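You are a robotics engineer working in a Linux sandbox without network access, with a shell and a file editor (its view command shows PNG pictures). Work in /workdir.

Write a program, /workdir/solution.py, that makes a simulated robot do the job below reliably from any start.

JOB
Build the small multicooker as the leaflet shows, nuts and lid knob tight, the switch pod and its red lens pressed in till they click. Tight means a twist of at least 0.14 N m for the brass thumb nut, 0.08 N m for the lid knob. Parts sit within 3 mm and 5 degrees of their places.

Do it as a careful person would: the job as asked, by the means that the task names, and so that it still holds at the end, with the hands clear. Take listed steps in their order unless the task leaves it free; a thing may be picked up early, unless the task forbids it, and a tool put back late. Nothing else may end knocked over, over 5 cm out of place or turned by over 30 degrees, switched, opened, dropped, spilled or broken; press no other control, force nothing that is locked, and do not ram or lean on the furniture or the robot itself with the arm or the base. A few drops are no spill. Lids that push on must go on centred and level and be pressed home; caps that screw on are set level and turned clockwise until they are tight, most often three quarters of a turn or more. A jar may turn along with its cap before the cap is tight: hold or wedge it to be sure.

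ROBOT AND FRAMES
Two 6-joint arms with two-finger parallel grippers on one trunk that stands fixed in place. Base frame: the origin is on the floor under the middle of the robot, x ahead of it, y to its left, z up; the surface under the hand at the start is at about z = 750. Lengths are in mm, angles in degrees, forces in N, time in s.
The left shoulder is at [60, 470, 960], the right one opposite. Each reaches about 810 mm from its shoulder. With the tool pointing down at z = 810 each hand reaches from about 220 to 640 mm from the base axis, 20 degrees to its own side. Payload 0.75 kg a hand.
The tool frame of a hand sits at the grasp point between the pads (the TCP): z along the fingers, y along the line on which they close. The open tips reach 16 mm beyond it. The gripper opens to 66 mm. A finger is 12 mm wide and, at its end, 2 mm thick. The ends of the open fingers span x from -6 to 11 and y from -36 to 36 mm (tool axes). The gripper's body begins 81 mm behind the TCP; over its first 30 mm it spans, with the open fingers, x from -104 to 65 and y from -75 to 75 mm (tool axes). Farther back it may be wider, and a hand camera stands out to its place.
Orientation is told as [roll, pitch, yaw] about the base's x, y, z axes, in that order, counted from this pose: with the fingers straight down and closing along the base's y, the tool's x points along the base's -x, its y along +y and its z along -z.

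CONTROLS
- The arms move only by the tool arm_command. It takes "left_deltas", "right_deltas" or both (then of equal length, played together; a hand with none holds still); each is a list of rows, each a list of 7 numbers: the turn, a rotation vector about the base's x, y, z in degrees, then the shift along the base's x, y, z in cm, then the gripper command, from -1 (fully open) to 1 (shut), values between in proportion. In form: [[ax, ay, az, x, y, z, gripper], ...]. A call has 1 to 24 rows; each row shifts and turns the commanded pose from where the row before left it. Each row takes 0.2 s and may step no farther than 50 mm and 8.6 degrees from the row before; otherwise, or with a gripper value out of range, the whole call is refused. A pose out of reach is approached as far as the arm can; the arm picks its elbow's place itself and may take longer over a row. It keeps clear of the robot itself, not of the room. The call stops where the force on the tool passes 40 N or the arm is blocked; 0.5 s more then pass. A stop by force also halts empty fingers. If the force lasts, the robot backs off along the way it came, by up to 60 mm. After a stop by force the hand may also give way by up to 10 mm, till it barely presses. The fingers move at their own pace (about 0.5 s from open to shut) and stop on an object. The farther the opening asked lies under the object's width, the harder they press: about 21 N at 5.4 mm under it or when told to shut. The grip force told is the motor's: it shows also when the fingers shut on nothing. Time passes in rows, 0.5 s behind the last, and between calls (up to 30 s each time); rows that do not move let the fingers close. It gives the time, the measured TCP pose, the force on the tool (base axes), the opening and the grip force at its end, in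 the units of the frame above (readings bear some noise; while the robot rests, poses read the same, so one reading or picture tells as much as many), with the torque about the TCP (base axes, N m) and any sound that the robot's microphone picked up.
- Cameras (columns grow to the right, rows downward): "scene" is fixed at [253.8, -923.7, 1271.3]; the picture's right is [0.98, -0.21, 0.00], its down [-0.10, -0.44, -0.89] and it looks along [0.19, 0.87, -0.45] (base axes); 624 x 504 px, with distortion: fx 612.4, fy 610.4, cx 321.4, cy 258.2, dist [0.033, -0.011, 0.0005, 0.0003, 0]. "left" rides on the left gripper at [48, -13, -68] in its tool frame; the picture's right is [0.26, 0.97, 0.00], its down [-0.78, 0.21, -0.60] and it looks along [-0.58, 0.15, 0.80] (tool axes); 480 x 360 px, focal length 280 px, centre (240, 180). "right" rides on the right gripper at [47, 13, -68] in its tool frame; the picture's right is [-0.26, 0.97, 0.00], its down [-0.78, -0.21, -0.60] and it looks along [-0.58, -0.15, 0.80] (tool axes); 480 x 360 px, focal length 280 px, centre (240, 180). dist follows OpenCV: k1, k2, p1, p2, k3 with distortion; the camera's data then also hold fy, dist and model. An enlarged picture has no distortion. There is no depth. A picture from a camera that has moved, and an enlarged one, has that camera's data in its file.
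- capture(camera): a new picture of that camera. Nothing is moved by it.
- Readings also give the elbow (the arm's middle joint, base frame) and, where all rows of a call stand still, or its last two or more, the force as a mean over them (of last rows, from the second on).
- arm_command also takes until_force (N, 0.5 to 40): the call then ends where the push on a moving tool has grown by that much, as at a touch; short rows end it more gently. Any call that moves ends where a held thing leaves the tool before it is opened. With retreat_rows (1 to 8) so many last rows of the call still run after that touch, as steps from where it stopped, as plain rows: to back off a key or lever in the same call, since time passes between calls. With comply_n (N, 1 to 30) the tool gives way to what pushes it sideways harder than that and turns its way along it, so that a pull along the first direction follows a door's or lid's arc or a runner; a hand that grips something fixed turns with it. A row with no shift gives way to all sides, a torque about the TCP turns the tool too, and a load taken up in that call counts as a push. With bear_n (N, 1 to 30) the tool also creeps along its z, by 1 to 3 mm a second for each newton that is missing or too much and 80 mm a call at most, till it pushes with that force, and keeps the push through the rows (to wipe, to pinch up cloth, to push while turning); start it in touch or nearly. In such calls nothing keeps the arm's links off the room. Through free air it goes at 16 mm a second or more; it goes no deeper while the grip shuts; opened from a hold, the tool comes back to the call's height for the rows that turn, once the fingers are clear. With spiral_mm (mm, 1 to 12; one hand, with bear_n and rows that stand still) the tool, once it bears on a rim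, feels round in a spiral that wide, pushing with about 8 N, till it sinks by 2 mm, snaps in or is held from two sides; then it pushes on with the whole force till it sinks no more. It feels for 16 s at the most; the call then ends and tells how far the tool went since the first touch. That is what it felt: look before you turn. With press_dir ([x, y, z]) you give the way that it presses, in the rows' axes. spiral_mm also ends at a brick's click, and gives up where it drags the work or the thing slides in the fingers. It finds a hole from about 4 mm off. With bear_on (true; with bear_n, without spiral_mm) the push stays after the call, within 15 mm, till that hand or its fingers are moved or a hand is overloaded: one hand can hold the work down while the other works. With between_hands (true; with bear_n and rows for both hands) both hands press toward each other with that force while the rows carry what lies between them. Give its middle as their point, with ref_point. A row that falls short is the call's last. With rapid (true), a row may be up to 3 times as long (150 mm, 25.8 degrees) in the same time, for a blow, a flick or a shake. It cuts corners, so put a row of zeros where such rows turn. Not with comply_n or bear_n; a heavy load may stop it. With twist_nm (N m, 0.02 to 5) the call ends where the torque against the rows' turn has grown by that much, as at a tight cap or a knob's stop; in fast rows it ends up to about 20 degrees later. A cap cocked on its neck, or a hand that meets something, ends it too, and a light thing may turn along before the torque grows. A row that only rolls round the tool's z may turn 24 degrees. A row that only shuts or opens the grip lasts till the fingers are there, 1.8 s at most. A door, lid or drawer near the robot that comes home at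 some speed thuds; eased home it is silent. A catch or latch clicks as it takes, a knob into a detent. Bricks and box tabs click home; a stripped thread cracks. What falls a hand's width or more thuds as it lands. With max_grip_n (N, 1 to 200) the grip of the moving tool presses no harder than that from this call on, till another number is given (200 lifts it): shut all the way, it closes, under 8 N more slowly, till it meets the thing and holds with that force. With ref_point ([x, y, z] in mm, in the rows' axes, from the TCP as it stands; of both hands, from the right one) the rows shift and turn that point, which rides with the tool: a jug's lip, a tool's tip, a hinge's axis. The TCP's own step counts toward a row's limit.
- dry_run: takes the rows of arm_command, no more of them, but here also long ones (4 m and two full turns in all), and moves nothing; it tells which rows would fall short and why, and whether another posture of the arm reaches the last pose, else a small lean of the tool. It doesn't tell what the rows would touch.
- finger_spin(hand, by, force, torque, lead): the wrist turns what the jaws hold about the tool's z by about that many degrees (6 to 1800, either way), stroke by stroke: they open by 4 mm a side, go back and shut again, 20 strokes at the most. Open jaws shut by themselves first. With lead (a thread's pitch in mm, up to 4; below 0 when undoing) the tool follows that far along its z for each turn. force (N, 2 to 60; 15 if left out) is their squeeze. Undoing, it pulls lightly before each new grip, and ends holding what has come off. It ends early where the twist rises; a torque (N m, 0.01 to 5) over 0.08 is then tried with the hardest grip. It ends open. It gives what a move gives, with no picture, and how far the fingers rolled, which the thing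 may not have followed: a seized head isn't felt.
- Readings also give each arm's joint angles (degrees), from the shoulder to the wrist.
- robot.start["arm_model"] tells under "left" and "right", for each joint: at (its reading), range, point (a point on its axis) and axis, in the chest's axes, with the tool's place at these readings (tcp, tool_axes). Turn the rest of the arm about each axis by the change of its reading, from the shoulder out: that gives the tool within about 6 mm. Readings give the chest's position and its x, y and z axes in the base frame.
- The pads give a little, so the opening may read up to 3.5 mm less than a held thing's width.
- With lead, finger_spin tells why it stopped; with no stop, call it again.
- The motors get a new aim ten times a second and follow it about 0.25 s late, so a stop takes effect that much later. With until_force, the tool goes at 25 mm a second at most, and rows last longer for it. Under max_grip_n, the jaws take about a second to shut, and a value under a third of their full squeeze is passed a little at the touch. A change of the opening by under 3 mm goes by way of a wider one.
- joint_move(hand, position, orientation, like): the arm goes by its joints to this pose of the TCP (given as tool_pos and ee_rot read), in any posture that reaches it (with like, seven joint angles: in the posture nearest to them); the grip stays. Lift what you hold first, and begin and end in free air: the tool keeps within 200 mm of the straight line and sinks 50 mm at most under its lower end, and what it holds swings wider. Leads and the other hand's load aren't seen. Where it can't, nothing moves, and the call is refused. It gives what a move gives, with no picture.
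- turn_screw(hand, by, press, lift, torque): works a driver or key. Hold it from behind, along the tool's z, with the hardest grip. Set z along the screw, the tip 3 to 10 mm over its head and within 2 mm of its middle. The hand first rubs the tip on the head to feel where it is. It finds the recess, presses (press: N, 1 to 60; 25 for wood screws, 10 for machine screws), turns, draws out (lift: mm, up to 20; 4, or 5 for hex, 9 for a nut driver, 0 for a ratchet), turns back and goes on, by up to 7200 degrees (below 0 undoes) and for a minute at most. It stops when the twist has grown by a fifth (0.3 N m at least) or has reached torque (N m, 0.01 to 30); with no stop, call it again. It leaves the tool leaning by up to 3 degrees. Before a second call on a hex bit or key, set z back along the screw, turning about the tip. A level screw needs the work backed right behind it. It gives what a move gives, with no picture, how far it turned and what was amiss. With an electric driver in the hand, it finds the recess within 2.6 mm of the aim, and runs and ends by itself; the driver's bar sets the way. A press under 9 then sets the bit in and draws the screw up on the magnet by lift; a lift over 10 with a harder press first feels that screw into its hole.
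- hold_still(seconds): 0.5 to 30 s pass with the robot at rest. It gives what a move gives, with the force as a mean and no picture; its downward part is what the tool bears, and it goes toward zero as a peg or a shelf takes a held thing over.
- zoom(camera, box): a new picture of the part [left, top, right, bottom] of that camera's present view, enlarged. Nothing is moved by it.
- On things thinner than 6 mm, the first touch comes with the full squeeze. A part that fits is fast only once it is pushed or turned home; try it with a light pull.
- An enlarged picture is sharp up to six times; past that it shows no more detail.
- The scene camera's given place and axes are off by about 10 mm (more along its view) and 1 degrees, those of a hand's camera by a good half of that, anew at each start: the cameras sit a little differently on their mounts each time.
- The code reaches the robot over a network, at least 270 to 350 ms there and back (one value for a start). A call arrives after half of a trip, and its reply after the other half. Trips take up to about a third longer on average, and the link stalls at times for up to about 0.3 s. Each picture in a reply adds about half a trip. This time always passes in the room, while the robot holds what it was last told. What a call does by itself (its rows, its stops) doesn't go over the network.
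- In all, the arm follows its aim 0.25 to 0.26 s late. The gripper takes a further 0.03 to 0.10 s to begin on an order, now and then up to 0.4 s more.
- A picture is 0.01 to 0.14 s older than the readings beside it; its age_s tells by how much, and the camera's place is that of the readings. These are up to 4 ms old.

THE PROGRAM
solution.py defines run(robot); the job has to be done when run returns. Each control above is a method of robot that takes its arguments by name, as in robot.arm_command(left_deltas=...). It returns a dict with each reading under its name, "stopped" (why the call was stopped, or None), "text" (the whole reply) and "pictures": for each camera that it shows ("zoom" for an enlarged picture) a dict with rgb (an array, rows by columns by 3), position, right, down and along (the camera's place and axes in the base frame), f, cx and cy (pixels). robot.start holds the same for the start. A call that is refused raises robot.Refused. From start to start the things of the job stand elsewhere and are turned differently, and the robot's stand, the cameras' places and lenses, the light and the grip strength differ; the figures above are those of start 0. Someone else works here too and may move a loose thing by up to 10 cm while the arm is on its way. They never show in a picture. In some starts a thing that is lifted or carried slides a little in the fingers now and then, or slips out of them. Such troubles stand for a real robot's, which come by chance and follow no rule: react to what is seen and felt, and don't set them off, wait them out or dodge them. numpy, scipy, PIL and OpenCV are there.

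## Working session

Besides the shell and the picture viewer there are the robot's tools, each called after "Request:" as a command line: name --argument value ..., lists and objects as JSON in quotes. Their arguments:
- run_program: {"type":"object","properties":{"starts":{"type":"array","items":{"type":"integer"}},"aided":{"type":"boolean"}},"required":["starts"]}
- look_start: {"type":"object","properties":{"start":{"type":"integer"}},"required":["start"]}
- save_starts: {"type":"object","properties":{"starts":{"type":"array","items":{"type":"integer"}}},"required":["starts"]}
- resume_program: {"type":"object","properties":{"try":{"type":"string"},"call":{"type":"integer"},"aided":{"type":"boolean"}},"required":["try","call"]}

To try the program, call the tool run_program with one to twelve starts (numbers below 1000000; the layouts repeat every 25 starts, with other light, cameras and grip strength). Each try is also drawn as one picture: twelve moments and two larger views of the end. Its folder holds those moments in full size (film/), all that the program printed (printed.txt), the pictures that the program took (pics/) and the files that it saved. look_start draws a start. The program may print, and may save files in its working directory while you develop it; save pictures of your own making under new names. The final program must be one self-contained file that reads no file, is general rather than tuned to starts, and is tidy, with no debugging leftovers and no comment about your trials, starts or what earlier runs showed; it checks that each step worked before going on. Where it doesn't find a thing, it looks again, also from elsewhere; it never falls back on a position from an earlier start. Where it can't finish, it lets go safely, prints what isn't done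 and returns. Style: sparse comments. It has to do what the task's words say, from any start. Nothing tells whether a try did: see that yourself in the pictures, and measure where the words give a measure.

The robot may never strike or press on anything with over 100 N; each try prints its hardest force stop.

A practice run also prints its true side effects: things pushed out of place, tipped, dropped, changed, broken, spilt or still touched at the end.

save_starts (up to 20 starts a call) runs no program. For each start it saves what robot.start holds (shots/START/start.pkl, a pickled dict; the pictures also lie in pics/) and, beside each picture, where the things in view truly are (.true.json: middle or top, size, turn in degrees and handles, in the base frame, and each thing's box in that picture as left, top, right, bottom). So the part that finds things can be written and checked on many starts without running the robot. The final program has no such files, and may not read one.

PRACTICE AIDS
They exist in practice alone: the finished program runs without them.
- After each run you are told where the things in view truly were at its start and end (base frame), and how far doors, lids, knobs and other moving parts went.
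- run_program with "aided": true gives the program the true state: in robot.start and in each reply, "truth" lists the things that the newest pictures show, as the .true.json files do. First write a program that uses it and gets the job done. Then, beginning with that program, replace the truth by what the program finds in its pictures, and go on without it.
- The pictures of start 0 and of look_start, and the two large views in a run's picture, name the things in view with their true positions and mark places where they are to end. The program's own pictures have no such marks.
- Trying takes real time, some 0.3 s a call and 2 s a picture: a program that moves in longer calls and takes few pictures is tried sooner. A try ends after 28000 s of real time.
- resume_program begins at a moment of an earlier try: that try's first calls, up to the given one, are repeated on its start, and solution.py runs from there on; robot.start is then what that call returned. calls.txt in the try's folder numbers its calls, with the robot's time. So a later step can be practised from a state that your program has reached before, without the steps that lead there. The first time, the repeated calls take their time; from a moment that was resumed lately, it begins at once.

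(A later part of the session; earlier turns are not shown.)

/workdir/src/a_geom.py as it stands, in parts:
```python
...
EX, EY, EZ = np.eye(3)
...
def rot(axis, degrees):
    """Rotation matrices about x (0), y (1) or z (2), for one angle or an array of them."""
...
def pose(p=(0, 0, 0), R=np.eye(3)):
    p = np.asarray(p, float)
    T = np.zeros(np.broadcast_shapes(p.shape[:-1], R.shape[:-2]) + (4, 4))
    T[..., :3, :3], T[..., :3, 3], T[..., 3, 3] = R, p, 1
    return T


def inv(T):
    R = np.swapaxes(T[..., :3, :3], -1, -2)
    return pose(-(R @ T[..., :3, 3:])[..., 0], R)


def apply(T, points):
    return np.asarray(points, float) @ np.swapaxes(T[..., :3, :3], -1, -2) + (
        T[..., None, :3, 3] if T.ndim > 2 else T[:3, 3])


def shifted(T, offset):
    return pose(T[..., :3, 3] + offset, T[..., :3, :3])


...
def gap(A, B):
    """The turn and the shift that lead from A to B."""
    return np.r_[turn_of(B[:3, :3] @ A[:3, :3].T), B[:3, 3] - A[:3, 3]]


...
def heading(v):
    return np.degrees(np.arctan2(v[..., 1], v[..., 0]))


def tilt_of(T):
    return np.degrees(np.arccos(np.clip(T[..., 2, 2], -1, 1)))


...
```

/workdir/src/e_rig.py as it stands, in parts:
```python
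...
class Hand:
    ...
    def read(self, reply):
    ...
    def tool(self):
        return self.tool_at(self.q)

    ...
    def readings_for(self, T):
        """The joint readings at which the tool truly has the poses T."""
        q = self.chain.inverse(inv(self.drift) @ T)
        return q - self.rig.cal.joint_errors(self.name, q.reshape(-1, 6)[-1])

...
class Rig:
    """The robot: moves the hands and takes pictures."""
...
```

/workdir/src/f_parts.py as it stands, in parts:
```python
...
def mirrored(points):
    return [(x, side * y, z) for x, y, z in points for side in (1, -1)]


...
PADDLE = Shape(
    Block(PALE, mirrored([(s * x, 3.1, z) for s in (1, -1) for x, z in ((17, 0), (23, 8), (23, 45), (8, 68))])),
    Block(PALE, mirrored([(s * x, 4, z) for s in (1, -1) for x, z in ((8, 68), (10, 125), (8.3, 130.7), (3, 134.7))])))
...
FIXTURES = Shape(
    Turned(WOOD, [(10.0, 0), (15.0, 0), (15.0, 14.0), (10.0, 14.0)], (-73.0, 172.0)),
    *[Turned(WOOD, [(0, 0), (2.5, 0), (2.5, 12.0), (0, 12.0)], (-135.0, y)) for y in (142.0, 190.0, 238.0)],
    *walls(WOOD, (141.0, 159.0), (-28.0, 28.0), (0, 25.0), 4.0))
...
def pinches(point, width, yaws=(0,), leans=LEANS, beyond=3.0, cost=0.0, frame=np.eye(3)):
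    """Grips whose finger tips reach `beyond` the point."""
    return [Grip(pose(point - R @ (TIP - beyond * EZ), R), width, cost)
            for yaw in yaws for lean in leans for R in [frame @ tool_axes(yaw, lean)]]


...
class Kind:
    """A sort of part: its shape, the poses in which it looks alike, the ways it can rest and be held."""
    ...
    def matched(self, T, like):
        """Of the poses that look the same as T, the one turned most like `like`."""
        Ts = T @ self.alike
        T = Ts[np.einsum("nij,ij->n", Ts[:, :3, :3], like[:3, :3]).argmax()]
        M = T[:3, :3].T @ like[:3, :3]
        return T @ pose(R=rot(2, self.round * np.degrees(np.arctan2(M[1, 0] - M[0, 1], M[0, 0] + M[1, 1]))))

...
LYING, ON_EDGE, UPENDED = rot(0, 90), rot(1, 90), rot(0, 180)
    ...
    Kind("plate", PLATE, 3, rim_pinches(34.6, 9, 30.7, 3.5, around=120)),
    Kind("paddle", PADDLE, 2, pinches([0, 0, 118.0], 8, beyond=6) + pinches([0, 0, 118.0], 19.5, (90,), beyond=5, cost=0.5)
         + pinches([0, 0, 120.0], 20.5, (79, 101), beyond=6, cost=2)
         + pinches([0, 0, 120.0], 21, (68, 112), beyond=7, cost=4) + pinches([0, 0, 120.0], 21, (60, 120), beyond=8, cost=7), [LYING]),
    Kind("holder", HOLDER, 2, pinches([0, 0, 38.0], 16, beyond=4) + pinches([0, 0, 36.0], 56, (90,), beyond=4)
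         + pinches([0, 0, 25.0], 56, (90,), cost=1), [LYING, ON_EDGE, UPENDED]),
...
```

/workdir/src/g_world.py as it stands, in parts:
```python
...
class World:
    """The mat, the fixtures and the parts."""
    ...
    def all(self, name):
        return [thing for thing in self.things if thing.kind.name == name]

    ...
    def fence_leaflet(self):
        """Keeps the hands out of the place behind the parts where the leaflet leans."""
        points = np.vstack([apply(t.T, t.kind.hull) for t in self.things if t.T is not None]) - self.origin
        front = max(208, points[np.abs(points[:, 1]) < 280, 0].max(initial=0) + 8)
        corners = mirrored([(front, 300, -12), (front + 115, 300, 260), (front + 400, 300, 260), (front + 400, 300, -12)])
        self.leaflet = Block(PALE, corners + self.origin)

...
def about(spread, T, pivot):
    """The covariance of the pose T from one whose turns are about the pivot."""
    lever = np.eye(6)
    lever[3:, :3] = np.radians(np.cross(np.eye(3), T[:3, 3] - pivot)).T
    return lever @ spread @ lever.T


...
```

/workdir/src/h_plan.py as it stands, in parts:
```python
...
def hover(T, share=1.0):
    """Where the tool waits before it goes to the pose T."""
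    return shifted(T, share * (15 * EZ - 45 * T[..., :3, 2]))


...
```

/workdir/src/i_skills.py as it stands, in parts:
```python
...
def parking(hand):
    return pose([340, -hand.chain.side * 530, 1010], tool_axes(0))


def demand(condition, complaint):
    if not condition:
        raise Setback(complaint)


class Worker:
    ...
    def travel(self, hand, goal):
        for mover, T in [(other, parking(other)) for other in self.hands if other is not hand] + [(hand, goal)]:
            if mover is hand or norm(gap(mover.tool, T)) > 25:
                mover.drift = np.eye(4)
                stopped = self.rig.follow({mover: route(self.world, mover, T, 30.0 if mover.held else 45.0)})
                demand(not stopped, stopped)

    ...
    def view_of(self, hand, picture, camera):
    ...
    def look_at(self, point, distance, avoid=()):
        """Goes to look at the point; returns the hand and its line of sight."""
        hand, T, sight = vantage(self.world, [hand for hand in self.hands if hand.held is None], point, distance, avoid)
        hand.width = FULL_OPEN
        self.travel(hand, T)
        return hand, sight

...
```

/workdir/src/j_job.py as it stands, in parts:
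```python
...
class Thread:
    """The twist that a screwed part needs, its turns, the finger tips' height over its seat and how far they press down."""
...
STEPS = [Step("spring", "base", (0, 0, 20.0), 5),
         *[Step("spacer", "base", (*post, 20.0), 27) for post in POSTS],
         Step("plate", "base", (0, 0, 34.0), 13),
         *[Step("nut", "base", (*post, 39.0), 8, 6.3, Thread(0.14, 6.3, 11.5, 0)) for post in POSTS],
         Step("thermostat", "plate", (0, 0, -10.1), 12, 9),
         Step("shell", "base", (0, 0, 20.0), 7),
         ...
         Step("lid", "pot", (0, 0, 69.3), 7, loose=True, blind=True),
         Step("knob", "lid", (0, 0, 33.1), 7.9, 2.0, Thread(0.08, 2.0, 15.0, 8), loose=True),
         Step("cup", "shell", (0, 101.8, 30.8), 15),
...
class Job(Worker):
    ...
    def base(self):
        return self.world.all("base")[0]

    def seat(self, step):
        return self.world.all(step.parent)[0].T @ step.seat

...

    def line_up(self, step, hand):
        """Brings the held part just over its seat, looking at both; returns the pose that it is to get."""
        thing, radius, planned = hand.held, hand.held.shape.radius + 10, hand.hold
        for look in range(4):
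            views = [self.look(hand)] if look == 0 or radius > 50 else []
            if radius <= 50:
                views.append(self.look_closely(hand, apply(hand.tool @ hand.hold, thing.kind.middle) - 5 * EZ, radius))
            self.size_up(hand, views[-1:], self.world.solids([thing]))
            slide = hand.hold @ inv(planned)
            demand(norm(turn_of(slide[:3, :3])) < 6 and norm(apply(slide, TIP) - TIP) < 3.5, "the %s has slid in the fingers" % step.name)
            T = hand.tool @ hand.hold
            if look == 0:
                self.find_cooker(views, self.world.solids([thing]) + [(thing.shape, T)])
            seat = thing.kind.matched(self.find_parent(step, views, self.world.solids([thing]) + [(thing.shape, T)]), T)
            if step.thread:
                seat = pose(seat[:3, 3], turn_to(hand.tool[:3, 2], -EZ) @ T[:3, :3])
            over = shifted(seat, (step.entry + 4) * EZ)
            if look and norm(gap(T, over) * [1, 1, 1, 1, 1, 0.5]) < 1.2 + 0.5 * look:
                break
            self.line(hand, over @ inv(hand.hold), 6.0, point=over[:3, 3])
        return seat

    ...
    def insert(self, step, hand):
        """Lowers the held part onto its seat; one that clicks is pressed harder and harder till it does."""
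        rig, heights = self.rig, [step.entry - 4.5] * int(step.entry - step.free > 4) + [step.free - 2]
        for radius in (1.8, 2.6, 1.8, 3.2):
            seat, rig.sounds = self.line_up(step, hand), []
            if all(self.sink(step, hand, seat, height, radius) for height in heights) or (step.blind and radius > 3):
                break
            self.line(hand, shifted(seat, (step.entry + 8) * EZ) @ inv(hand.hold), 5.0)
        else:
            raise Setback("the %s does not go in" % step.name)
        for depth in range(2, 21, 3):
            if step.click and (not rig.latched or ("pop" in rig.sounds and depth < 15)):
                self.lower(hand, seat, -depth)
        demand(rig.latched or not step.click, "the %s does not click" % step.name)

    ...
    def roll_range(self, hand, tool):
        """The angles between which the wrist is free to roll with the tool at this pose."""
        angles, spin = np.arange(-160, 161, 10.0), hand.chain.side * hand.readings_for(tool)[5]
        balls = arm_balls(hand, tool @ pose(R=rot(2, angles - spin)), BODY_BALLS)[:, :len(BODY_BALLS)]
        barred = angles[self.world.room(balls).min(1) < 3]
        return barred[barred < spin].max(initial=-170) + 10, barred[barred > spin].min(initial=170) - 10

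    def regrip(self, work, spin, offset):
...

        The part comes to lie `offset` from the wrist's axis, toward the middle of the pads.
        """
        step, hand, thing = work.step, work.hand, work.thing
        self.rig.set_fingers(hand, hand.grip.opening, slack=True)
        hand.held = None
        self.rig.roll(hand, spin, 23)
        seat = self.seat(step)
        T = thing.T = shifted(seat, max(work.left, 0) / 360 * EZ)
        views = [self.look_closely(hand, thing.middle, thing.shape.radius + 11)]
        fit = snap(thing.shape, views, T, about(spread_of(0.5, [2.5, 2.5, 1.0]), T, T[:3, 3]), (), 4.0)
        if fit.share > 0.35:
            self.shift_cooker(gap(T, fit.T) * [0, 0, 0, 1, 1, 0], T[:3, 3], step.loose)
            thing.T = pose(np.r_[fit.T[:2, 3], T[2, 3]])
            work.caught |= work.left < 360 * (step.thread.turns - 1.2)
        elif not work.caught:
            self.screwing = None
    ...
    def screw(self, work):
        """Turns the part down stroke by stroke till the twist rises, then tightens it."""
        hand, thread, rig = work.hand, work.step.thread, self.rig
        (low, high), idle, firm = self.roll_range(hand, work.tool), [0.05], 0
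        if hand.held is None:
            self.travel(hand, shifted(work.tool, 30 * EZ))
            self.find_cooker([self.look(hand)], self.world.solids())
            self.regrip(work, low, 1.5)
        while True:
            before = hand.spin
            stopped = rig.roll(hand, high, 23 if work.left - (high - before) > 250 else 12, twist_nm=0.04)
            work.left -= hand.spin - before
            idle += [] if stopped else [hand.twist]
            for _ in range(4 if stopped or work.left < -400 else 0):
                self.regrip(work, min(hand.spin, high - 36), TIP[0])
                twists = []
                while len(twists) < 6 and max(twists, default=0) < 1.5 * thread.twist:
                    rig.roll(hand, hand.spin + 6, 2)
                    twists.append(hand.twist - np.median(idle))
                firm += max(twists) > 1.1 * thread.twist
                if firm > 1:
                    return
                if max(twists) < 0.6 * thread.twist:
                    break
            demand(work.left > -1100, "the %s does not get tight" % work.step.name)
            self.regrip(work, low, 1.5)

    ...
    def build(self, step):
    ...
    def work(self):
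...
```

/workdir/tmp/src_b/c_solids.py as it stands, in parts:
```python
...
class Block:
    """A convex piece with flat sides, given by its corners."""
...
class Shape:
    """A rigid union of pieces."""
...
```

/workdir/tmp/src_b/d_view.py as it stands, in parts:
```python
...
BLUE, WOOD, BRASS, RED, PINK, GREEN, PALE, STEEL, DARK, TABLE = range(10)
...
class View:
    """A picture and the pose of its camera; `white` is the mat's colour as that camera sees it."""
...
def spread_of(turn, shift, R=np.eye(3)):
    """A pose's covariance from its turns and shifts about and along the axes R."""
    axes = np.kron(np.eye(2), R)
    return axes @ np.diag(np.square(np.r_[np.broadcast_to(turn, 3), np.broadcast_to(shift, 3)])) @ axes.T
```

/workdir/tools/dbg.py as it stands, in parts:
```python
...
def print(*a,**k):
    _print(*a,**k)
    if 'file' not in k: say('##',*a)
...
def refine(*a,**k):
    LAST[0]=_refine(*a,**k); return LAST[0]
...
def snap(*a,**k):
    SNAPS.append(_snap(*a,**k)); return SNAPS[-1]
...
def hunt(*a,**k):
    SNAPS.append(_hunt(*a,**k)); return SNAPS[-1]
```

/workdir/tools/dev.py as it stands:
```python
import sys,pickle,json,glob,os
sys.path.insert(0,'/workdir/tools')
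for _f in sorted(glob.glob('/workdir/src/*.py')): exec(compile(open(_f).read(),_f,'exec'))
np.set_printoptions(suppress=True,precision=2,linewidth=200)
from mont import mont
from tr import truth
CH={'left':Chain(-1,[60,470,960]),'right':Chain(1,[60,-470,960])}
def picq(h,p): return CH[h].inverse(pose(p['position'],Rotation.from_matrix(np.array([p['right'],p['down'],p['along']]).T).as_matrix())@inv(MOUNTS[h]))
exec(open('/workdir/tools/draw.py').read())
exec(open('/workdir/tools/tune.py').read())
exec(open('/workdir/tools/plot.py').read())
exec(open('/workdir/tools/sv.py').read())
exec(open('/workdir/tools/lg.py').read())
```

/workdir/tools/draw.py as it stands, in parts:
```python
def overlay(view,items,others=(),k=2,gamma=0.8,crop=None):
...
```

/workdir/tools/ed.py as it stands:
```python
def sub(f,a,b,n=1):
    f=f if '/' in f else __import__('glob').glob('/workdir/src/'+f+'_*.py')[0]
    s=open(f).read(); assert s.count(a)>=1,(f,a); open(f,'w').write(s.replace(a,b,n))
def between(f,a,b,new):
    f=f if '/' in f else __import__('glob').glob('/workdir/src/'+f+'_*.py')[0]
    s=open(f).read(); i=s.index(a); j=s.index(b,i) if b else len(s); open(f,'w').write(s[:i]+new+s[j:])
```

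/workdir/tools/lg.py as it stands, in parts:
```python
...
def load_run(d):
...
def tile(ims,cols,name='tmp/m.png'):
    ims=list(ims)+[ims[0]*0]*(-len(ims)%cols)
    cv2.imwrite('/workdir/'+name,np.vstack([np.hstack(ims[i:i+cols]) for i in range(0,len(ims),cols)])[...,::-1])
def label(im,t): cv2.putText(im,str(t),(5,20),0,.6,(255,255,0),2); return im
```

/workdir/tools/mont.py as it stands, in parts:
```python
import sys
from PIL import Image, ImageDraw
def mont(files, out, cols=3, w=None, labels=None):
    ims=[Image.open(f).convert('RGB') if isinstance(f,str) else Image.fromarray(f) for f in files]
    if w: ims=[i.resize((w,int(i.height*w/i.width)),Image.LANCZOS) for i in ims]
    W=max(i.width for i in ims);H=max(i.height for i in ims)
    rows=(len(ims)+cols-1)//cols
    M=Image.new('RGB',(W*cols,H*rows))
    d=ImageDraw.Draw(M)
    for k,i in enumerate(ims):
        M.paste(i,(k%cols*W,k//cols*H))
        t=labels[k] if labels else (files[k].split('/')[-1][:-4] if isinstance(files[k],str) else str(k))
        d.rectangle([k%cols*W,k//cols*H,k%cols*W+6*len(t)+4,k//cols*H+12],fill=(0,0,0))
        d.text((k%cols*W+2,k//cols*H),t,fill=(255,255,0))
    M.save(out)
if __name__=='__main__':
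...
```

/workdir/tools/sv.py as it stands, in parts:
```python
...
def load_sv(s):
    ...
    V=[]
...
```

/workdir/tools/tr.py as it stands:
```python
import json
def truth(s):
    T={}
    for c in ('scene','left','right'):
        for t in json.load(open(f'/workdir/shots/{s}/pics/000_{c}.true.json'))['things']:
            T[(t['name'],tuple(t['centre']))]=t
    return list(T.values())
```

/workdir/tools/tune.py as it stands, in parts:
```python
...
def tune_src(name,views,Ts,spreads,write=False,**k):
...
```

```bash
cd /workdir && cat > tmp/a.py <<'E'
exec(open('/workdir/tools/ed.py').read())
between('f','PADDLE = Shape(','\n# The mat and','''PADDLE = Shape(*[
    Block(PALE, mirrored([(s * (x - bevel), half + bevel, z) for s in (1, -1) for bevel in (0, 0.7) for x, z in outline]), False)
    for half, outline in ((2.4, [(17.0, 0), (23.0, 8), (23.05, 45.0), (9.0, 68.0)]),
                          (3.3, [(7.8, 65.0), (10.0, 125.0), (8.66, 130.0), (5.0, 133.66), (0, 135.0)]))])
''')
E
python tmp/a.py; cat > tmp/b.py <<'E'
exec(open('/workdir/tools/dev.py').read())
V=[];TS=[];SP=[];TAG=[]; sh=PADDLE; T0=pose([597.5,28.5,762],rot(2,90))
L,S=load_run('039_start0')
for k in (576,577,578,583,584,585):
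    v=view_of(L[k]); v.hiders=[(FIXTURES,pose(S['origin']))]
    sp=about(spread_of(1,2),T0,apply(T0,sh.centre)); f=hunt(sh,[view_of(L[j]) for j in ((576,577,578) if k<580 else (583,584,585))],T0,sp,v.hiders,6.)
    V.append(v);TS.append(f.T);SP.append(about(spread_of(.3,.5),T0,apply(T0,sh.centre)));TAG.append('%d %.2f'%(k,f.share)); print(k,gap(T0,f.T),f.share)
LOG,X=pickle.load(open('/workdir/runs/010_start0/log.pkl','rb'))
for i,e in enumerate(LOG):
    if e['tag']=='paddle':
        e=LOG[i+1]; v=View(e['pic'],e['T']); v.hiders=[(FIXTURES,pose(S['origin']))]
        f=hunt(sh,[v],T0,about(spread_of(1,2),T0,apply(T0,sh.centre)),v.hiders,6.); print(i,gap(T0,f.T),f.share)
        V.append(v);TS.append(f.T);SP.append(about(spread_of(.5,1),T0,apply(T0,sh.centre)));TAG.append('%d %.2f'%(i,f.share))
L,S=load_run('038_start0')
for k in (574,584,):
    e=L[k]; v=view_of(e); T=e['tool']@e['hold'] if e['held'] is not None else T0
    sp=about(spread_of(2,2),T,apply(T,118*EZ)); f=snap(sh,[v],T,sp,(),3.); print(k,gap(T,f.T),f.share)
    V.append(v);TS.append(f.T);SP.append(sp);TAG.append('%d %.2f'%(k,f.share))
sh,Ts,text=tune_src('PADDLE',V,TS,SP,fixed=['135.0'],wide=1.5,sig=1.5,its=10); print(text); print(np.round([refine(sh,[v],T,T,s,reach=.5).share for v,T,s in zip(V,Ts,SP)],2))
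for T in Ts: print(gap(T0,T))
tile([label(overlay(V[i],[(sh,Ts[i])],k=1),TAG[i]) for i in range(len(V))][-9:],3)
E
python tmp/b.py
```

```text
576 [ 0.19 -0.59  0.64  3.32  1.61 -0.36] 0.6526047693832197
577 [ 0.19 -0.59  0.64  3.32  1.61 -0.36] 0.6526047693832197
578 [ 0.19 -0.59  0.64  3.32  1.61 -0.36] 0.6526047693832197
583 [ 0.77 -1.53  0.71  3.19  2.85  0.8 ] 0.7220615507205169
584 [ 0.77 -1.53  0.71  3.19  2.85  0.8 ] 0.7220615507205169
585 [ 0.77 -1.53  0.71  3.19  2.85  0.8 ] 0.7220615507205169
90 [-0.79 -1.55  0.01  1.44 -0.83  0.7 ] 0.7875750159046098
92 [-0.29 -2.78 -0.08  3.08  0.15  1.72] 0.6494319741374094
94 [ 0.84 -0.6  -1.41  3.39  1.31 -0.81] 0.674027220289253
96 [ 0.37 -0.16  2.32  2.85  2.27 -0.06] 0.6651486251785138
574 [ 0.56  1.01 -1.91 -1.58  0.2   3.1 ] 0.635690358881903
584 [-0.02  0.12 -4.76 -0.89  1.8   1.13] 0.7311214804290249
PADDLE_ p0_7=0.33, p2_4=2.46, p17_0=17.00?, p23_0=23.06, p23_05=22.83, p45_0=46.00, p9_0=9.30, p68_0=67.68, p3_3=3.52, p7_8=7.62, p65_0=64.93, p10_0=9.83, p125_0=125.90?, p8_66=9.35, p130_0=129.90, p5_0=6.58, p133_66=132.86
Shape(*[
    Block(PALE, mirrored([(s * (x - bevel), half + bevel, z) for s in (1, -1) for bevel in (0, 0.33) for x, z in outline]), False)
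    for half, outline in ((2.46, [(17.00, 0), (23.06, 8), (22.83, 46.00), (9.30, 67.68)]),
                          (3.52, [(7.62, 64.93), (9.83, 125.90), (9.35, 129.90), (6.58, 132.86), (0, 135.00)]))])
[0.61 0.71 0.75 0.72 0.76 0.74 0.81 0.67 0.74 0.71 0.65 0.72]
[ 0.29 -0.87  0.7   3.68  1.86 -0.87]
[ 0.1  -0.85  0.63  3.46  1.22 -1.05]
[ 0.49 -0.49  0.78  2.93  1.59 -0.75]
[ 0.56 -1.51  0.5   3.11  2.37  0.72]
[ 0.38 -1.43  0.45  2.73  1.86  0.86]
[ 0.58 -1.53  0.56  3.28  2.77  0.63]
[-0.93 -1.63 -0.45  1.44 -0.65  0.82]
[-0.58 -3.33  0.01  3.71 -0.12  1.45]
[ 0.57 -0.76 -1.74  4.5   0.88 -1.97]
[ 0.51 -0.86  2.62  4.46  2.53 -1.  ]
[ 0.82 -0.2  -0.26 -0.5   0.74  2.61]
[  -0.34   -0.78  -85.3  -167.55  -41.96  100.92]
```

View /workdir/tmp/m.png

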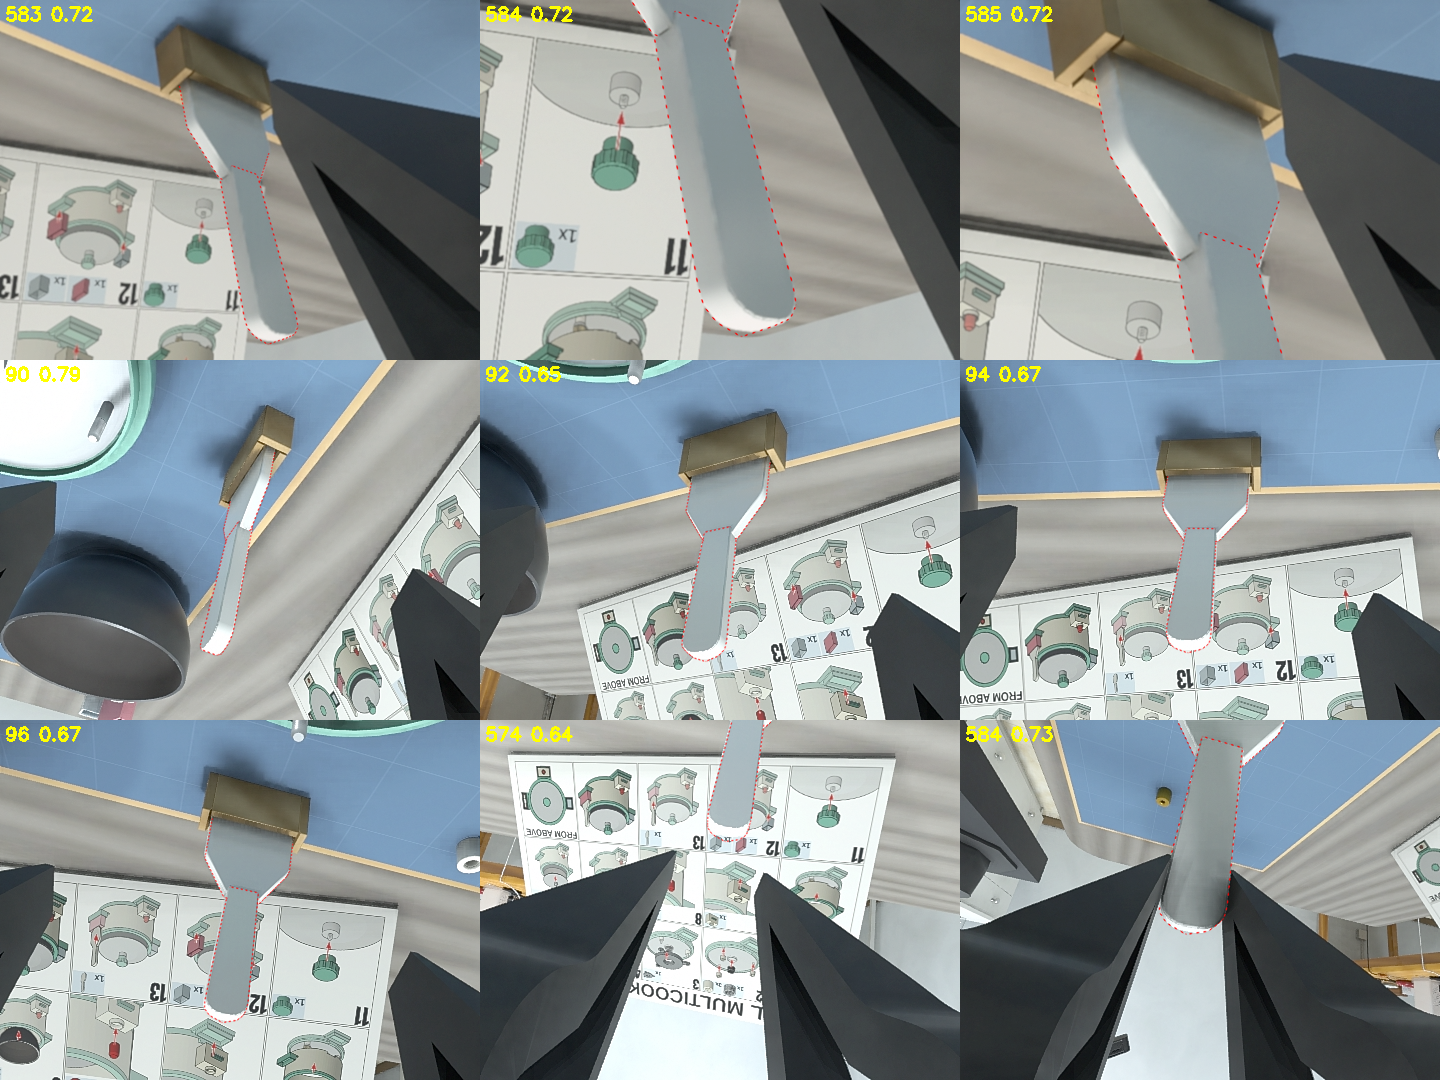

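```bash
cd /workdir && cat > tmp/a.py <<'E'
exec(open('/workdir/tools/ed.py').read())
between('f','PADDLE = Shape(','\n# The mat and','''PADDLE = Shape(*[Block(PALE, mirrored([(s * x, half, z) for s in (1, -1) for x, z in outline]), False) for half, outline in (
    (2.8, [(17, 0), (23.0, 8), (22.8, 46.0), (9.3, 67.7)]), (3.8, [(7.6, 65.0), (9.8, 125.5), (9.1, 130.0), (6.4, 133.0), (2.3, 134.6)]))])
''')
E
python tmp/a.py; python tmp/b.py | tail -18
```

```text
576 [ 0.63 -1.55 -0.    3.52  1.66 -0.17] 0.6834712775793647
577 [ 0.63 -1.55 -0.    3.52  1.66 -0.17] 0.6834712775793647
578 [ 0.63 -1.55 -0.    3.52  1.66 -0.17] 0.6834712775793647
583 [-0.69 -0.39  0.1   2.77  2.32 -0.27] 0.7340523622253257
584 [-0.69 -0.39  0.1   2.77  2.32 -0.27] 0.7340523622253257
585 [-0.69 -0.39  0.1   2.77  2.32 -0.27] 0.7340523622253257
90 [-0.45 -1.45 -0.38  1.33 -0.5   0.25] 0.7916399280988711
92 [-0.34 -2.95  0.43  3.95 -0.29  0.8 ] 0.6674191647110554
94 [ 0.65 -0.5  -1.34  4.35  0.93 -2.26] 0.7309165005529503
96 [ 0.53 -1.26  2.04  4.53  2.52 -0.9 ] 0.7145871759535115
574 [ 1.02 -0.64 -0.05  1.05  1.08  0.96] 0.5941866502960688
584 [-0.21  0.15 -3.38 -0.91  1.77  0.8 ] 0.7579316796697985Traceback (most recent call last):
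  File "/workdir/tmp/b.py", line 19, in <module>
    sh,Ts,text=tune_src('PADDLE',V,TS,SP,fixed=['135.0'],wide=1.5,sig=1.5,its=10); print(text); print(np.round([refine(sh,[v],T,T,s,reach=.5).share for v,T,s in zip(V,Ts,SP)],2))
               ~~~~~~~~^^^^^^^^^^^^^^^^^^^^^^^^^^^^^^^^^^^^^^^^^^^^^^^^^^^^^^^^^^
  File "<string>", line 53, in tune_src
KeyError: '135.0'
```

```bash
cd /workdir && sed -i "s/fixed=\['135.0'\]/fixed=['65.0']/" tmp/b.py && python tmp/b.py | tail -17
```

```text
584 [-0.21  0.15 -3.38 -0.91  1.77  0.8 ] 0.7579316796697985
PADDLE_ p2_8=2.77, p23_0=23.04, p22_8=22.85, p46_0=46.20, p9_3=9.17, p67_7=67.92, p3_8=3.75, p7_6=7.58, p9_8=9.83, p125_5=126.15?, p9_1=9.49, p130_0=129.98, p6_4=6.99?, p133_0=132.86, p2_3=3.98, p134_6=134.27
Shape(*[Block(PALE, mirrored([(s * x, half, z) for s in (1, -1) for x, z in outline]), False) for half, outline in (
    (2.77, [(17, 0), (23.04, 8), (22.85, 46.20), (9.17, 67.92)]), (3.75, [(7.58, 65.00), (9.83, 126.15), (9.49, 129.98), (6.99, 132.86), (3.98, 134.27)]))])
[0.62 0.76 0.73 0.74 0.78 0.77 0.77 0.66 0.75 0.72 0.65 0.69]
[ 0.74 -1.7  -0.03  3.91  2.06 -0.34]
[ 0.52 -1.64 -0.08  3.5   1.33 -0.39]
[ 0.9  -1.38 -0.05  3.35  1.81 -0.31]
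[-0.65 -0.45  0.12  2.78  2.15 -0.32]
[-0.68 -0.54  0.02  2.51  1.67 -0.06]
[-0.59 -0.42  0.33  2.79  2.47 -0.31]
[-0.57 -1.48 -0.42  1.25 -0.23  0.37]
[-0.53 -3.28  0.64  4.39 -0.49  0.75]
[ 0.63 -0.6  -1.5   5.21  0.78 -3.02]
[ 0.56 -1.23  2.29  5.13  2.64 -1.36]
[ 1.   -1.08 -0.29  2.27  1.05  0.28]
[  -0.09   -0.47  -84.87 -167.56  -41.67  100.56]
```

```bash
cd /workdir && cat > tmp/a.py <<'E'
exec(open('/workdir/tools/ed.py').read())
between('f','PADDLE = Shape(','\n# The mat and','''PADDLE = Shape(*[Block(PALE, mirrored([(s * x, half, z) for s in (1, -1) for x, z in outline]), False) for half, outline in (
    (2.8, [(17, 0), (23.0, 8), (22.85, 46.2), (9.2, 67.9)]), (3.75, [(7.6, 65), (9.85, 126), (9.4, 130), (7.0, 132.9), (3.5, 134.4)]))])
''')
between('f','    Kind("paddle"','    Kind("holder"','''    Kind("paddle", PADDLE, 2, [grip for z, high in ((84, 0), (101, 1), (119, 2.5)) for yaws, width, skew in (
        ((0,), 8, 0), ((90,), 18, 0.5), ((79, 101), 19, 3), ((68, 112), 20, 6), ((58, 122), 20, 10))
        for grip in pinches([0, 0, z], width, yaws, beyond=6, cost=high + skew)], [LYING]),
''')
sub('j','''def line_up(self, step, hand):
        """Brings the held part just over its seat, looking at both; returns the pose that it is to get."""''','''def line_up(self, step, hand, dodge):
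        """Brings the held part just over its seat, looking at both; returns the pose that it is to get, `dodge` to one side."""''')
sub('j','''            over = shifted(seat, (step.entry + 4) * EZ)
''','''            seat = seat @ pose(dodge * EY)
            over = shifted(seat, (step.entry + 4) * EZ)
''')
sub('j','''        for radius in (1.8, 2.6, 1.8, 3.2):
            seat, rig.sounds = self.line_up(step, hand), []''','''        for radius, dodge in ((1.8, 0), (2.6, 3.5), (1.8, -3.5), (3.2, 0)):
            seat, rig.sounds = self.line_up(step, hand, dodge * (step.name == "paddle")), []''')
sub('j','Thread(0.08, 2.0, 15.0, 8)','Thread(0.08, 2.4, 15.0, 8)')
sub('j','shifted(seat, max(work.left, 0) / 360 * EZ)','shifted(seat, step.free * max(work.left, 0) / (360 * step.thread.turns) * EZ)')
sub('j','''            demand(work.left > -1100, "the %s does not get tight" % work.step.name)
''','''            if work.left < -1300:
                print("The %s may not be tight." % work.step.name)
                return
''')
E
python tmp/a.py; cat tmp/p.py tmp/q.py
```

```text
exec(open('/workdir/tools/dev.py').read())
import time
class FakeRobot:
    def __init__(s,k): s.start=pickle.load(open(f'shots/{k}/start.pkl','rb'))
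def world_of(s):
    rig=Rig(FakeRobot(s)); rig.cal.x=pickle.load(open(f'tmp/sv{s}.pkl','rb'))[1]
    o,Ts=pickle.load(open(f'tmp/w{s}.pkl','rb')); W=World(o)
    for t,T in zip(W.things,Ts): t.T=T
    W.things=[t for t in W.things if t.T is not None]; W.fence_leaflet(); return rig,W
SE={'spring':(0,0,19),'spacer':(66,0,19),'plate':(0,0,33),'nut':(66,0,38),'thermostat':(0,0,32),'shell':(0,0,19),'pod':(-108,0,10.2),'lens':(-108,0,45),'pot':(0,0,47),'lid':(0,0,117),'knob':(0,0,149),'cup':(0,101.1,50.5),'holder':(0,-98.9,50.5),'paddle':(0,-98.9,52.5)}
def desc(m,t):
    a=t.T@m.grip.T; b=m.goal@m.grip.T
    return '%s %s tilt %.0f>%.0f elbow %.0f>%.0f'%(m.hand.name[0],'FINAL' if m.final else np.round(m.goal[:2,3]),180-tilt_of(a),180-tilt_of(b),m.hand.readings_for(a)[2],m.hand.readings_for(b)[2])
if __name__=='__main__':
  for s in map(int,sys.argv[1:]):
    rig,W=world_of(s); t0=time.time(); site=choose_site(W,rig.hands); b=W.all('base')[0]
    bl=[t for t in W.things if t.kind.name not in('base','paddle') and in_the_way(t,b.T,site[None])[0]]
    print('start',s,b.T[:2,3].round(),'->',site[:2,3].round(),round(heading(site[:3,0])),[t.kind.name for t in bl],'%.1fs'%(time.time()-t0))
    ring=ring_points(125,0,24); kept=[np.r_[apply(site,ring),apply(b.T,BASE.points[::20]),apply(site,BASE.points[::20])]]
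    for t in bl:
        try: m=Planner(W,rig.hands,t,kept).plan(site@pose(SE[t.kind.name]),t.kind.name in('nut','knob'),True); print('   aside',t.kind.name,desc(m,t)); t.T=m.goal
        except Setback as e: print('   aside',e)
    b.T=site
    for n in SE:
        for k,t in enumerate(W.all(n)):
            goal=site@pose(R=rot(2,120*k))@pose(SE[n]); out=[]; t0=time.time()
            for _ in range(5):
                try: m=Planner(W,rig.hands,t,[apply(site,ring)]).plan(goal,n in('nut','knob'))
                except Setback as e: out.append('FAIL %s'%t.T[:3,3].round()); break
                out.append(desc(m,t)); t.T=m.goal
                if m.final: break
            t.T=goal if n!='thermostat' else shifted(goal,-9*EZ)
            if len(out)>1 or 'FAIL' in out[0] or time.time()-t0>8: print('  ',n,' | '.join(out),'%.1fs'%(time.time()-t0))
import sys; sys.argv=sys.argv[:1]; __name__='x'
exec(open('tmp/p.py').read())
for s in range(12):
    rig,W=world_of(s); out=[]
    for t in W.things:
        if t.kind.name=='base': continue
        d=min(norm((t.middle-h.chain.shoulder)[:2]) for h in rig.hands)
        if d<620 and t.T[0,3]>260: continue
        p=Planner(W,rig.hands,t,[]); a=p.options(t.T)[0].min(); L=W.leaflet; W.leaflet=None; b=p.options(t.T)[0].min(); W.leaflet=L; c=p.options(t.T,checked=False)[0].min()
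        if a>6: out.append('%s %s d%.0f %.0f/%.0f/%.0f'%(t.kind.name,(t.middle)[:2].round(),d,a,b,c))
    print(s,W.origin[:2].round(),'front %.0f'%(W.leaflet.low[0]-W.origin[0]),' | '.join(out))
```

```bash
cd /workdir && cat > tools/tele.py <<'E'
# tele.py starts... : plans the whole job with teleporting skills
exec(open('/workdir/tools/dev.py').read())
import time
np.set_printoptions(precision=0)
class FakeRobot:
    def __init__(s,k): s.start=pickle.load(open(f'/workdir/shots/{k}/start.pkl','rb'))
class Tele(Job):
    def __init__(s,k,shift=(0,0)):
        super().__init__(FakeRobot(k)); s.rig.cal.x=pickle.load(open(f'/workdir/tmp/sv{k}.pkl','rb'))[1]
        o,Ts=pickle.load(open(f'/workdir/tmp/w{k}.pkl','rb')); d=np.r_[shift,0]; W=s.world=World(o+d); s.out=[]
        for t,T in zip(W.things,Ts): t.T=None if T is None else shifted(T,d)
        s.missing=[t.kind.name for t in W.things if t.T is None]
        W.things=[t for t in W.things if t.T is not None]; W.fence_leaflet()
        for h in s.hands: h.q=h.readings_for(parking(h))
        def follow(ways,**k):
            for h,w in ways.items(): h.q=w[-1]; h.opening=h.width if not h.held else h.grip.width
        s.rig.follow=follow
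    def note(s,*a): s.out.append(' '.join(map(str,a)))
    def pick(s,t,m):
        h=m.hand; h.width=h.opening=m.grip.opening; s.travel(h,hover(t.T@m.grip.T)); h.q=h.readings_for(t.T@m.grip.T); h.grip=m.grip; h.held=t; h.hold=h.taken=inv(m.grip.T); h.opening=m.grip.width; h.width=0
        b=m.goal@m.grip.T
        s.note('%s:%s(t%.0f>%.0f e%.0f>%.0f%s)%s'%(t.kind.name,h.name[0],180-tilt_of(h.tool),180-tilt_of(b),h.q[2],h.readings_for(b)[2],' sk%.0f'%np.degrees(np.arcsin(abs(h.tool[2,1]))) if abs(h.tool[2,1])>.1 else '','' if m.final else '>%s'%m.goal[:2,3].round())); return True
    def release(s,h):
        h.held.T=h.tool@h.hold; h.held=None; h.width=h.opening=h.grip.opening; h.q=h.readings_for(hover(h.tool))
    def lay(s,t,m):
        s.travel(m.hand,shifted(m.goal,14*EZ)@inv(m.hand.hold)); m.hand.q=m.hand.readings_for(m.goal@inv(m.hand.hold)); s.release(m.hand); t.T=m.goal
    def confirm(s,*a): return True
    def insert(s,st,h): h.q=h.readings_for(h.held.kind.matched(s.seat(st),h.tool@h.hold)@inv(h.hold))
    def screw(s,w): s.note('roll',np.array(s.roll_range(w.hand,w.tool)))
    def inspect(s,st,t,h): s.look_at(t.middle,130+t.shape.radius); t.T=s.seat(st); return True
    def regain(s):
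        e=sys.exc_info()[1]; raise e
    rig_latched=True
Rig.latched=True
def sim(k,shift=(0,0)):
    j=Tele(k,shift); t0=time.time(); res='ok'
    for i,st in enumerate(STEPS):
        if not [t for t in j.world.all(st.name) if not t.built]: continue
        try: j.build(st); j.done+=1
        except Setback as e:
            j.note('\n   FAIL',st.name,e,'\n'); res='FAIL'
            t=[t for t in j.world.all(st.name) if not t.built][0]; j.base.built=True; j.site=j.base.T; t.T=j.seat(st); t.built=True
            for h in j.hands: h.held=None; h.q=h.readings_for(parking(h))
    print('== start',k,res,'origin',j.world.origin[:2],'site',j.site[:2,3],round(heading(j.site[:3,0])),'missing',j.missing,'%.0fs'%(time.time()-t0)); print('  ',' '.join(j.out),flush=True)
if __name__=='__main__':
    for k in map(int,sys.argv[1:]): sim(k)
E
(python tools/tele.py 0 1 2 3 4 5 > tmp/t1.txt 2>&1 &  python tools/tele.py 6 7 8 9 10 11 > tmp/t2.txt 2>&1; wait); cat tmp/t1.txt tmp/t2.txt
```

```text
== start 0 ok origin [449.  30.] site [409.  90.] 12 missing [] 47s
   nut:l(t0>0 e77>113)>[387. 280.] thermostat:l(t0>0 e92>112)>[437. 450.] base:l(t0>0 e71>88) spring:l(t0>0 e68>73) spacer:l(t15>15 e53>71) spacer:l(t0>0 e105>93) spacer:l(t0>0 e105>58) plate:l(t0>0 e140>80) nut:l(t0>0 e113>57) roll [-160.  160.] nut:r(t0>0 e69>88)>[297. -60.] nut:l(t0>0 e43>93) roll [-160.  160.] nut:r(t0>0 e106>88)>[297. -60.] nut:l(t0>0 e43>57) roll [-160.  160.] thermostat:l(t0>0 e113>72) shell:l(t1>2 e86>59) pod:r(t8>8 e60>46) lens:l(t0>0 e91>86) pot:r(t17>17 e78>56 sk8) lid:r(t30>30 e135>51) knob:r(t0>0 e111>89)>[297. -60.] knob:l(t0>0 e43>61) roll [-160.  160.] cup:r(t1>0 e67>88)>[297. -60.] cup:l(t8>8 e56>102) holder:r(t15>15 e74>53) paddle:l(t47>45 e36>81)
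== start 1 ok origin [497. -21.] site [437. -96.] -12 missing [] 54s
   base:r(t0>0 e57>86) spring:l(t37>52 e83>70)>[375.  59.] spring:r(t15>15 e54>87) spacer:r(t0>0 e102>49) spacer:l(t15>15 e91>52) spacer:r(t8>8 e44>98) plate:l(t30>30 e117>50) nut:r(t0>0 e58>48) roll [-160.  160.] nut:r(t23>22 e55>87)>[ 605. -361.] nut:r(t0>0 e58>52) roll [-160.  160.] nut:r(t0>0 e83>89) roll [-160.  160.] thermostat:l(t0>0 e58>79)>[345.  59.] thermostat:r(t7>8 e47>77) shell:l(t1>2 e48>54)>[515. 299.] shell:l(t23>23 e98>43) pot:r(t8>8 e74>96 sk8)>[ 585. -341.] pod:r(t45>45 e44>59)>[ 605. -531.] pod:r(t8>7 e55>89) lens:r(t0>0 e138>84) pot:r(t8>8 e96>95 sk8) lid:r(t0>0 e118>58) knob:r(t15>15 e107>91)>[ 565. -361.] knob:r(t0>0 e74>55) roll [-160.  160.] cup:r(t30>30 e47>73)>[355.  59.] cup:l(t23>22 e101>48) holder:r(t8>8 e51>98) paddle:r(t47>45 e35>106)
== start 2 FAIL origin [391.  80.] site [341.  80.] 0 missing [] 46s
   base:l(t0>0 e95>101) spring:l(t0>0 e88>85) spacer:l(t0>0 e117>71) spacer:l(t0>0 e117>104) spacer:l(t0>0 e108>75) plate:l(t0>0 e139>91) nut:r(t0>0 e86>93)>[239. -50.] nut:l(t0>0 e61>71) roll [-160.  160.] nut:l(t45>45 e117>76)>[549. 170.] nut:l(t0>0 e49>103) roll [-160.  160.] nut:r(t42>38 e105>89)>[ 549. -230.] nut:r(t0>0 e63>58) roll [-160.  160.] thermostat:l(t22>23 e108>75)>[483. 190.] thermostat:l(t45>45 e71>88)>[349. 330.] thermostat:l(t0>0 e127>85) shell:l(t2>2 e100>59) pod:r(t6>8 e98>50) lens:r(t7>8 e77>48) pot:r(t9>8 e59>68 sk9) lid:r(t15>15 e143>41) knob:r(t1>0 e93>101)>[239. -80.] knob:l(t0>0 e46>75) roll [-160.  160.] 
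   FAIL cup no hand can get at the cup 
 holder:r(t14>15 e43>82 sk12) paddle:l(t15>15 e37>56)
== start 3 ok origin [447.  30.] site [387.  90.] 0 missing [] 36s
   knob:l(t0>0 e90>112)>[445. 440.] base:l(t0>0 e72>98) spring:l(t0>0 e137>78) spacer:l(t15>15 e54>76) spacer:l(t8>8 e119>105) spacer:l(t1>0 e119>69) plate:l(t0>0 e132>85) nut:l(t0>0 e79>60) roll [-160.  160.] nut:r(t40>52 e113>77 sk15)>[295. -50.] nut:l(t0>0 e50>97) roll [-160.  160.] nut:r(t0>0 e110>40) roll [-160.  160.] thermostat:l(t30>30 e51>69)>[615. 550.] thermostat:l(t0>0 e54>77) shell:l(t1>2 e93>98) pod:r(t14>8 e63>100)>[ 325. -100.] pod:l(t15>15 e46>104) lens:r(t15>15 e70>47) pot:r(t8>8 e80>55 sk8) lid:r(t22>22 e134>40) knob:l(t0>0 e112>68) roll [-160.  160.] cup:r(t1>0 e87>93)>[295. -80.] cup:l(t8>8 e47>102) holder:r(t32>30 e36>84) paddle:l(t44>45 e26>73)
== start 4 FAIL origin [ 393. -172.] site [ 343. -172.] 0 missing [] 44s
   base:r(t0>0 e115>121) spring:r(t15>15 e49>119) spacer:r(t0>0 e74>92) spacer:r(t8>8 e49>103) 
   FAIL spacer no hand can take the paddle to its place 
 plate:l(t1>0 e129>51)>[441.   8.] plate:r(t0>0 e47>104) nut:r(t0>0 e131>92) roll [-160.  160.] nut:r(t0>0 e119>99) roll [-160.  160.] shell:l(t0>2 e84>49)>[491.  18.] nut:l(t23>30 e66>55)>[301.  58.] nut:r(t0>0 e45>120) roll [-160.  160.] thermostat:r(t0>0 e48>105) shell:r(t1>2 e44>117) pod:r(t8>8 e50>124) lens:r(t0>0 e75>120) pot:r(t8>8 e124>72 sk8) lid:r(t0>0 e142>98) knob:r(t15>15 e51>98)>[ 541. -362.] knob:r(t0>0 e83>96) roll [-160.  160.] cup:r(t7>7 e48>73) holder:r(t17>15 e74>126) paddle:r(t2>0 e52>115)
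== start 5 ok origin [494.  78.] site [433.  93.] 12 missing [] 38s
   base:l(t0>0 e75>85) spring:l(t0>0 e74>67) spacer:l(t8>8 e55>58) spacer:l(t7>0 e96>89 sk7) spacer:l(t0>0 e107>52) plate:l(t0>0 e132>70) nut:r(t0>0 e75>79)>[342. -52.] nut:l(t0>0 e33>48) roll [-160.  160.] nut:l(t15>15 e54>100)>[542. 468.] nut:l(t0>0 e85>89) roll [-160.  160.] nut:r(t0>0 e70>79)>[342. -52.] nut:l(t0>0 e33>51) roll [-160.  160.] thermostat:l(t45>45 e42>65)>[542. 248.] thermostat:l(t0>0 e68>66) shell:l(t1>2 e73>50) pod:r(t15>15 e68>49) lens:r(t15>15 e65>53) pot:r(t25>24 e69>56 sk9) lid:r(t21>30 e119>41) knob:r(t37>38 e52>88)>[342. -52.] knob:l(t0>0 e33>55) roll [-160.  160.] cup:r(t23>22 e46>98)>[342. -52.] cup:l(t7>8 e48>98) holder:r(t14>15 e111>42) paddle:l(t46>45 e38>76)
== start 6 FAIL origin [398. -71.] site [348. -71.] 0 missing ['nut'] 64s
   base:r(t0>0 e91>98) spring:l(t15>15 e81>55) spacer:r(t15>15 e63>79) spacer:l(t0>0 e53>61) 
   FAIL spacer no hand can take the shell to its place 
 plate:l(t8>8 e134>50) nut:r(t0>0 e125>65) roll [-160.  160.] nut:r(t0>0 e99>109)>[ 448. -486.] nut:r(t45>45 e64>56)>[336. 179.] nut:l(t0>0 e108>60) roll [-160.  160.] thermostat:r(t8>8 e40>89) shell:l(t1>2 e54>62) pod:r(t16>30 e71>90)>[ 546. -201.] pod:r(t8>8 e62>100) lens:r(t15>15 e42>105) pot:r(t8>8 e124>105 sk8) lid:r(t8>0 e137>73) knob:l(t23>22 e38>120)>[296. 149.] knob:r(t23>22 e41>84)>[ 546. -181.] knob:r(t0>0 e52>71) roll [-160.  160.] cup:r(t8>8 e122>90)>[ 546. -421.] cup:r(t0>0 e83>39) holder:r(t3>0 e63>101) paddle:r(t16>15 e30>107)
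== start 7 FAIL origin [442. -71.] site [ 392. -101.] 0 missing ['thermostat'] 49s
   base:r(t1>1 e85>100) 
   FAIL spring no hand can take the paddle to its place 
 spacer:l(t38>38 e37>63)>[290.  29.] spacer:r(t0>0 e61>63) 
   FAIL spacer no hand can get at the spacer 
 shell:l(t0>2 e72>53)>[430. 129.] spacer:l(t45>45 e66>69)>[290.  99.] spacer:r(t15>15 e53>113) plate:l(t22>22 e131>46) nut:r(t0>0 e102>62) roll [-160.  160.] nut:r(t30>60 e114>106)>[ 290. -251.] nut:r(t0>0 e128>71) roll [-160.  160.] nut:r(t7>7 e39>127)>[ 330. -361.] nut:r(t0>0 e134>99) roll [-160.  160.] shell:l(t15>15 e65>44) pod:r(t9>8 e70>103) lens:r(t0>0 e106>98) pot:r(t8>8 e68>104 sk8) lid:r(t10>0 e126>72) knob:r(t0>0 e144>70) roll [-160.  160.] cup:r(t1>0 e47>41) holder:r(t0>0 e89>98) paddle:r(t31>30 e43>111)
== start 8 FAIL origin [ 503. -112.] site [ 473. -202.] 0 missing [] 43s
   nut:r(t0>0 e86>64)>[ 601. -512.] knob:r(t0>0 e95>97)>[ 501. -432.] base:r(t0>0 e83>107) 
   FAIL spring no hand can get at the spring 
 spacer:r(t45>45 e123>90)>[ 361. -352.] spacer:r(t0>0 e127>60) spacer:r(t0>0 e68>80) spacer:r(t0>0 e48>99) plate:l(t1>0 e114>53)>[421. -12.] plate:r(t0>0 e60>70) nut:r(t0>0 e105>60) roll [-160.  160.] nut:r(t0>0 e73>79) roll [-160.  160.] nut:r(t0>0 e64>98) roll [-160.  160.] thermostat:l(t15>15 e56>63)>[371. -42.] thermostat:r(t0>0 e69>81) shell:l(t0>2 e58>59)>[491.  18.] shell:r(t1>2 e43>100) pot:r(t8>8 e67>68 sk8)>[ 611. -402.] pod:r(t45>45 e44>77)>[431. -12.] pod:r(t8>8 e50>111) lens:r(t0>0 e90>105) pot:r(t9>8 e68>83 sk9) lid:r(t0>0 e125>74) knob:r(t0>0 e97>71) roll [-160.  160.] cup:r(t0>0 e89>55) 
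   FAIL holder no hand can get at the holder 
 paddle:r(t37>38 e37>102)
== start 9 FAIL origin [547.  31.] site [546.  31.] 0 missing [] 26s
   spacer:r(t15>15 e103>73)>[ 605. -299.] 
   FAIL spring no hand can take the pot to its place 
 spacer:l(t37>38 e92>45) spacer:l(t8>7 e64>50) spacer:r(t23>23 e83>56) plate:l(t22>22 e134>50) 
   FAIL nut no hand can take the nut to its place 
 
   FAIL nut no hand can take the nut to its place 
 
   FAIL nut no hand can take the nut to its place 
 
   FAIL thermostat no hand can take the pot to its place 
 shell:l(t2>2 e46>63)>[515. 351.] shell:l(t15>15 e105>48) pod:r(t23>23 e88>41) lens:r(t22>23 e99>56) pot:r(t30>31 e62>53 sk8) lid:r(t37>38 e108>43) holder:r(t15>15 e40>118)>[ 435. -359.] cup:r(t8>8 e50>65)>[395. -29.] 
   FAIL knob no hand can take the knob to its place 
 cup:l(t15>15 e48>57)>[615. 361.] cup:l(t15>15 e75>51) holder:r(t23>23 e122>39) 
   FAIL paddle no hand can get at the paddle 

== start 10 ok origin [498.  78.] site [457. 138.] 24 missing [] 41s
   spring:l(t0>0 e79>132)>[346. 398.] base:l(t0>0 e75>86) spring:l(t0>0 e132>73) spacer:l(t0>0 e59>60) spacer:l(t0>0 e95>93) spacer:l(t0>0 e135>56) plate:l(t0>0 e98>75) nut:r(t22>22 e52>87)>[346.   8.] nut:l(t0>0 e64>59) roll [-160.  160.] nut:l(t0>0 e46>93) roll [-160.  160.] nut:r(t0>0 e107>56)>[346.   8.] nut:l(t0>0 e64>55) roll [-160.  160.] thermostat:l(t1>0 e110>72) shell:l(t0>2 e70>79) pod:r(t22>22 e101>44) lens:r(t38>52 e75>65)>[346.   8.] lens:l(t0>0 e63>84) pot:r(t39>38 e65>47 sk8) lid:r(t45>45 e112>40) knob:r(t0>0 e51>57)>[346.   8.] knob:l(t0>0 e64>61) roll [-160.  160.] cup:r(t0>0 e74>64)>[356. -22.] cup:l(t0>0 e48>98) holder:r(t15>15 e52>80)>[376. -22.] holder:l(t7>8 e48>32) paddle:l(t46>45 e35>82)
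== start 11 FAIL origin [ 393. -120.] site [ 342. -120.] 0 missing ['nut', 'lens', 'spring', 'spacer'] 46s
   base:r(t0>0 e103>110) spacer:r(t0>0 e113>80) shell:l(t0>2 e84>100)>[351. 110.] 
   FAIL spacer no hand can take the spacer to its place 
 plate:l(t22>22 e130>48) nut:r(t0>0 e73>80) roll [-160.  160.] nut:r(t0>0 e101>85) roll [-160.  160.] 
   FAIL thermostat no hand can take the paddle to its place 
 shell:r(t2>2 e44>97) pod:r(t6>8 e43>112) pot:r(t8>8 e116>115 sk8) lid:r(t1>0 e143>86) knob:l(t36>30 e52>56)>[401.  60.] knob:r(t15>15 e45>90)>[ 551. -300.] knob:r(t0>0 e72>84) roll [-160.  160.] cup:r(t38>52 e96>98)>[ 331. -520.] cup:r(t0>0 e136>63) holder:r(t1>0 e119>110) paddle:r(t8>8 e43>111)
```

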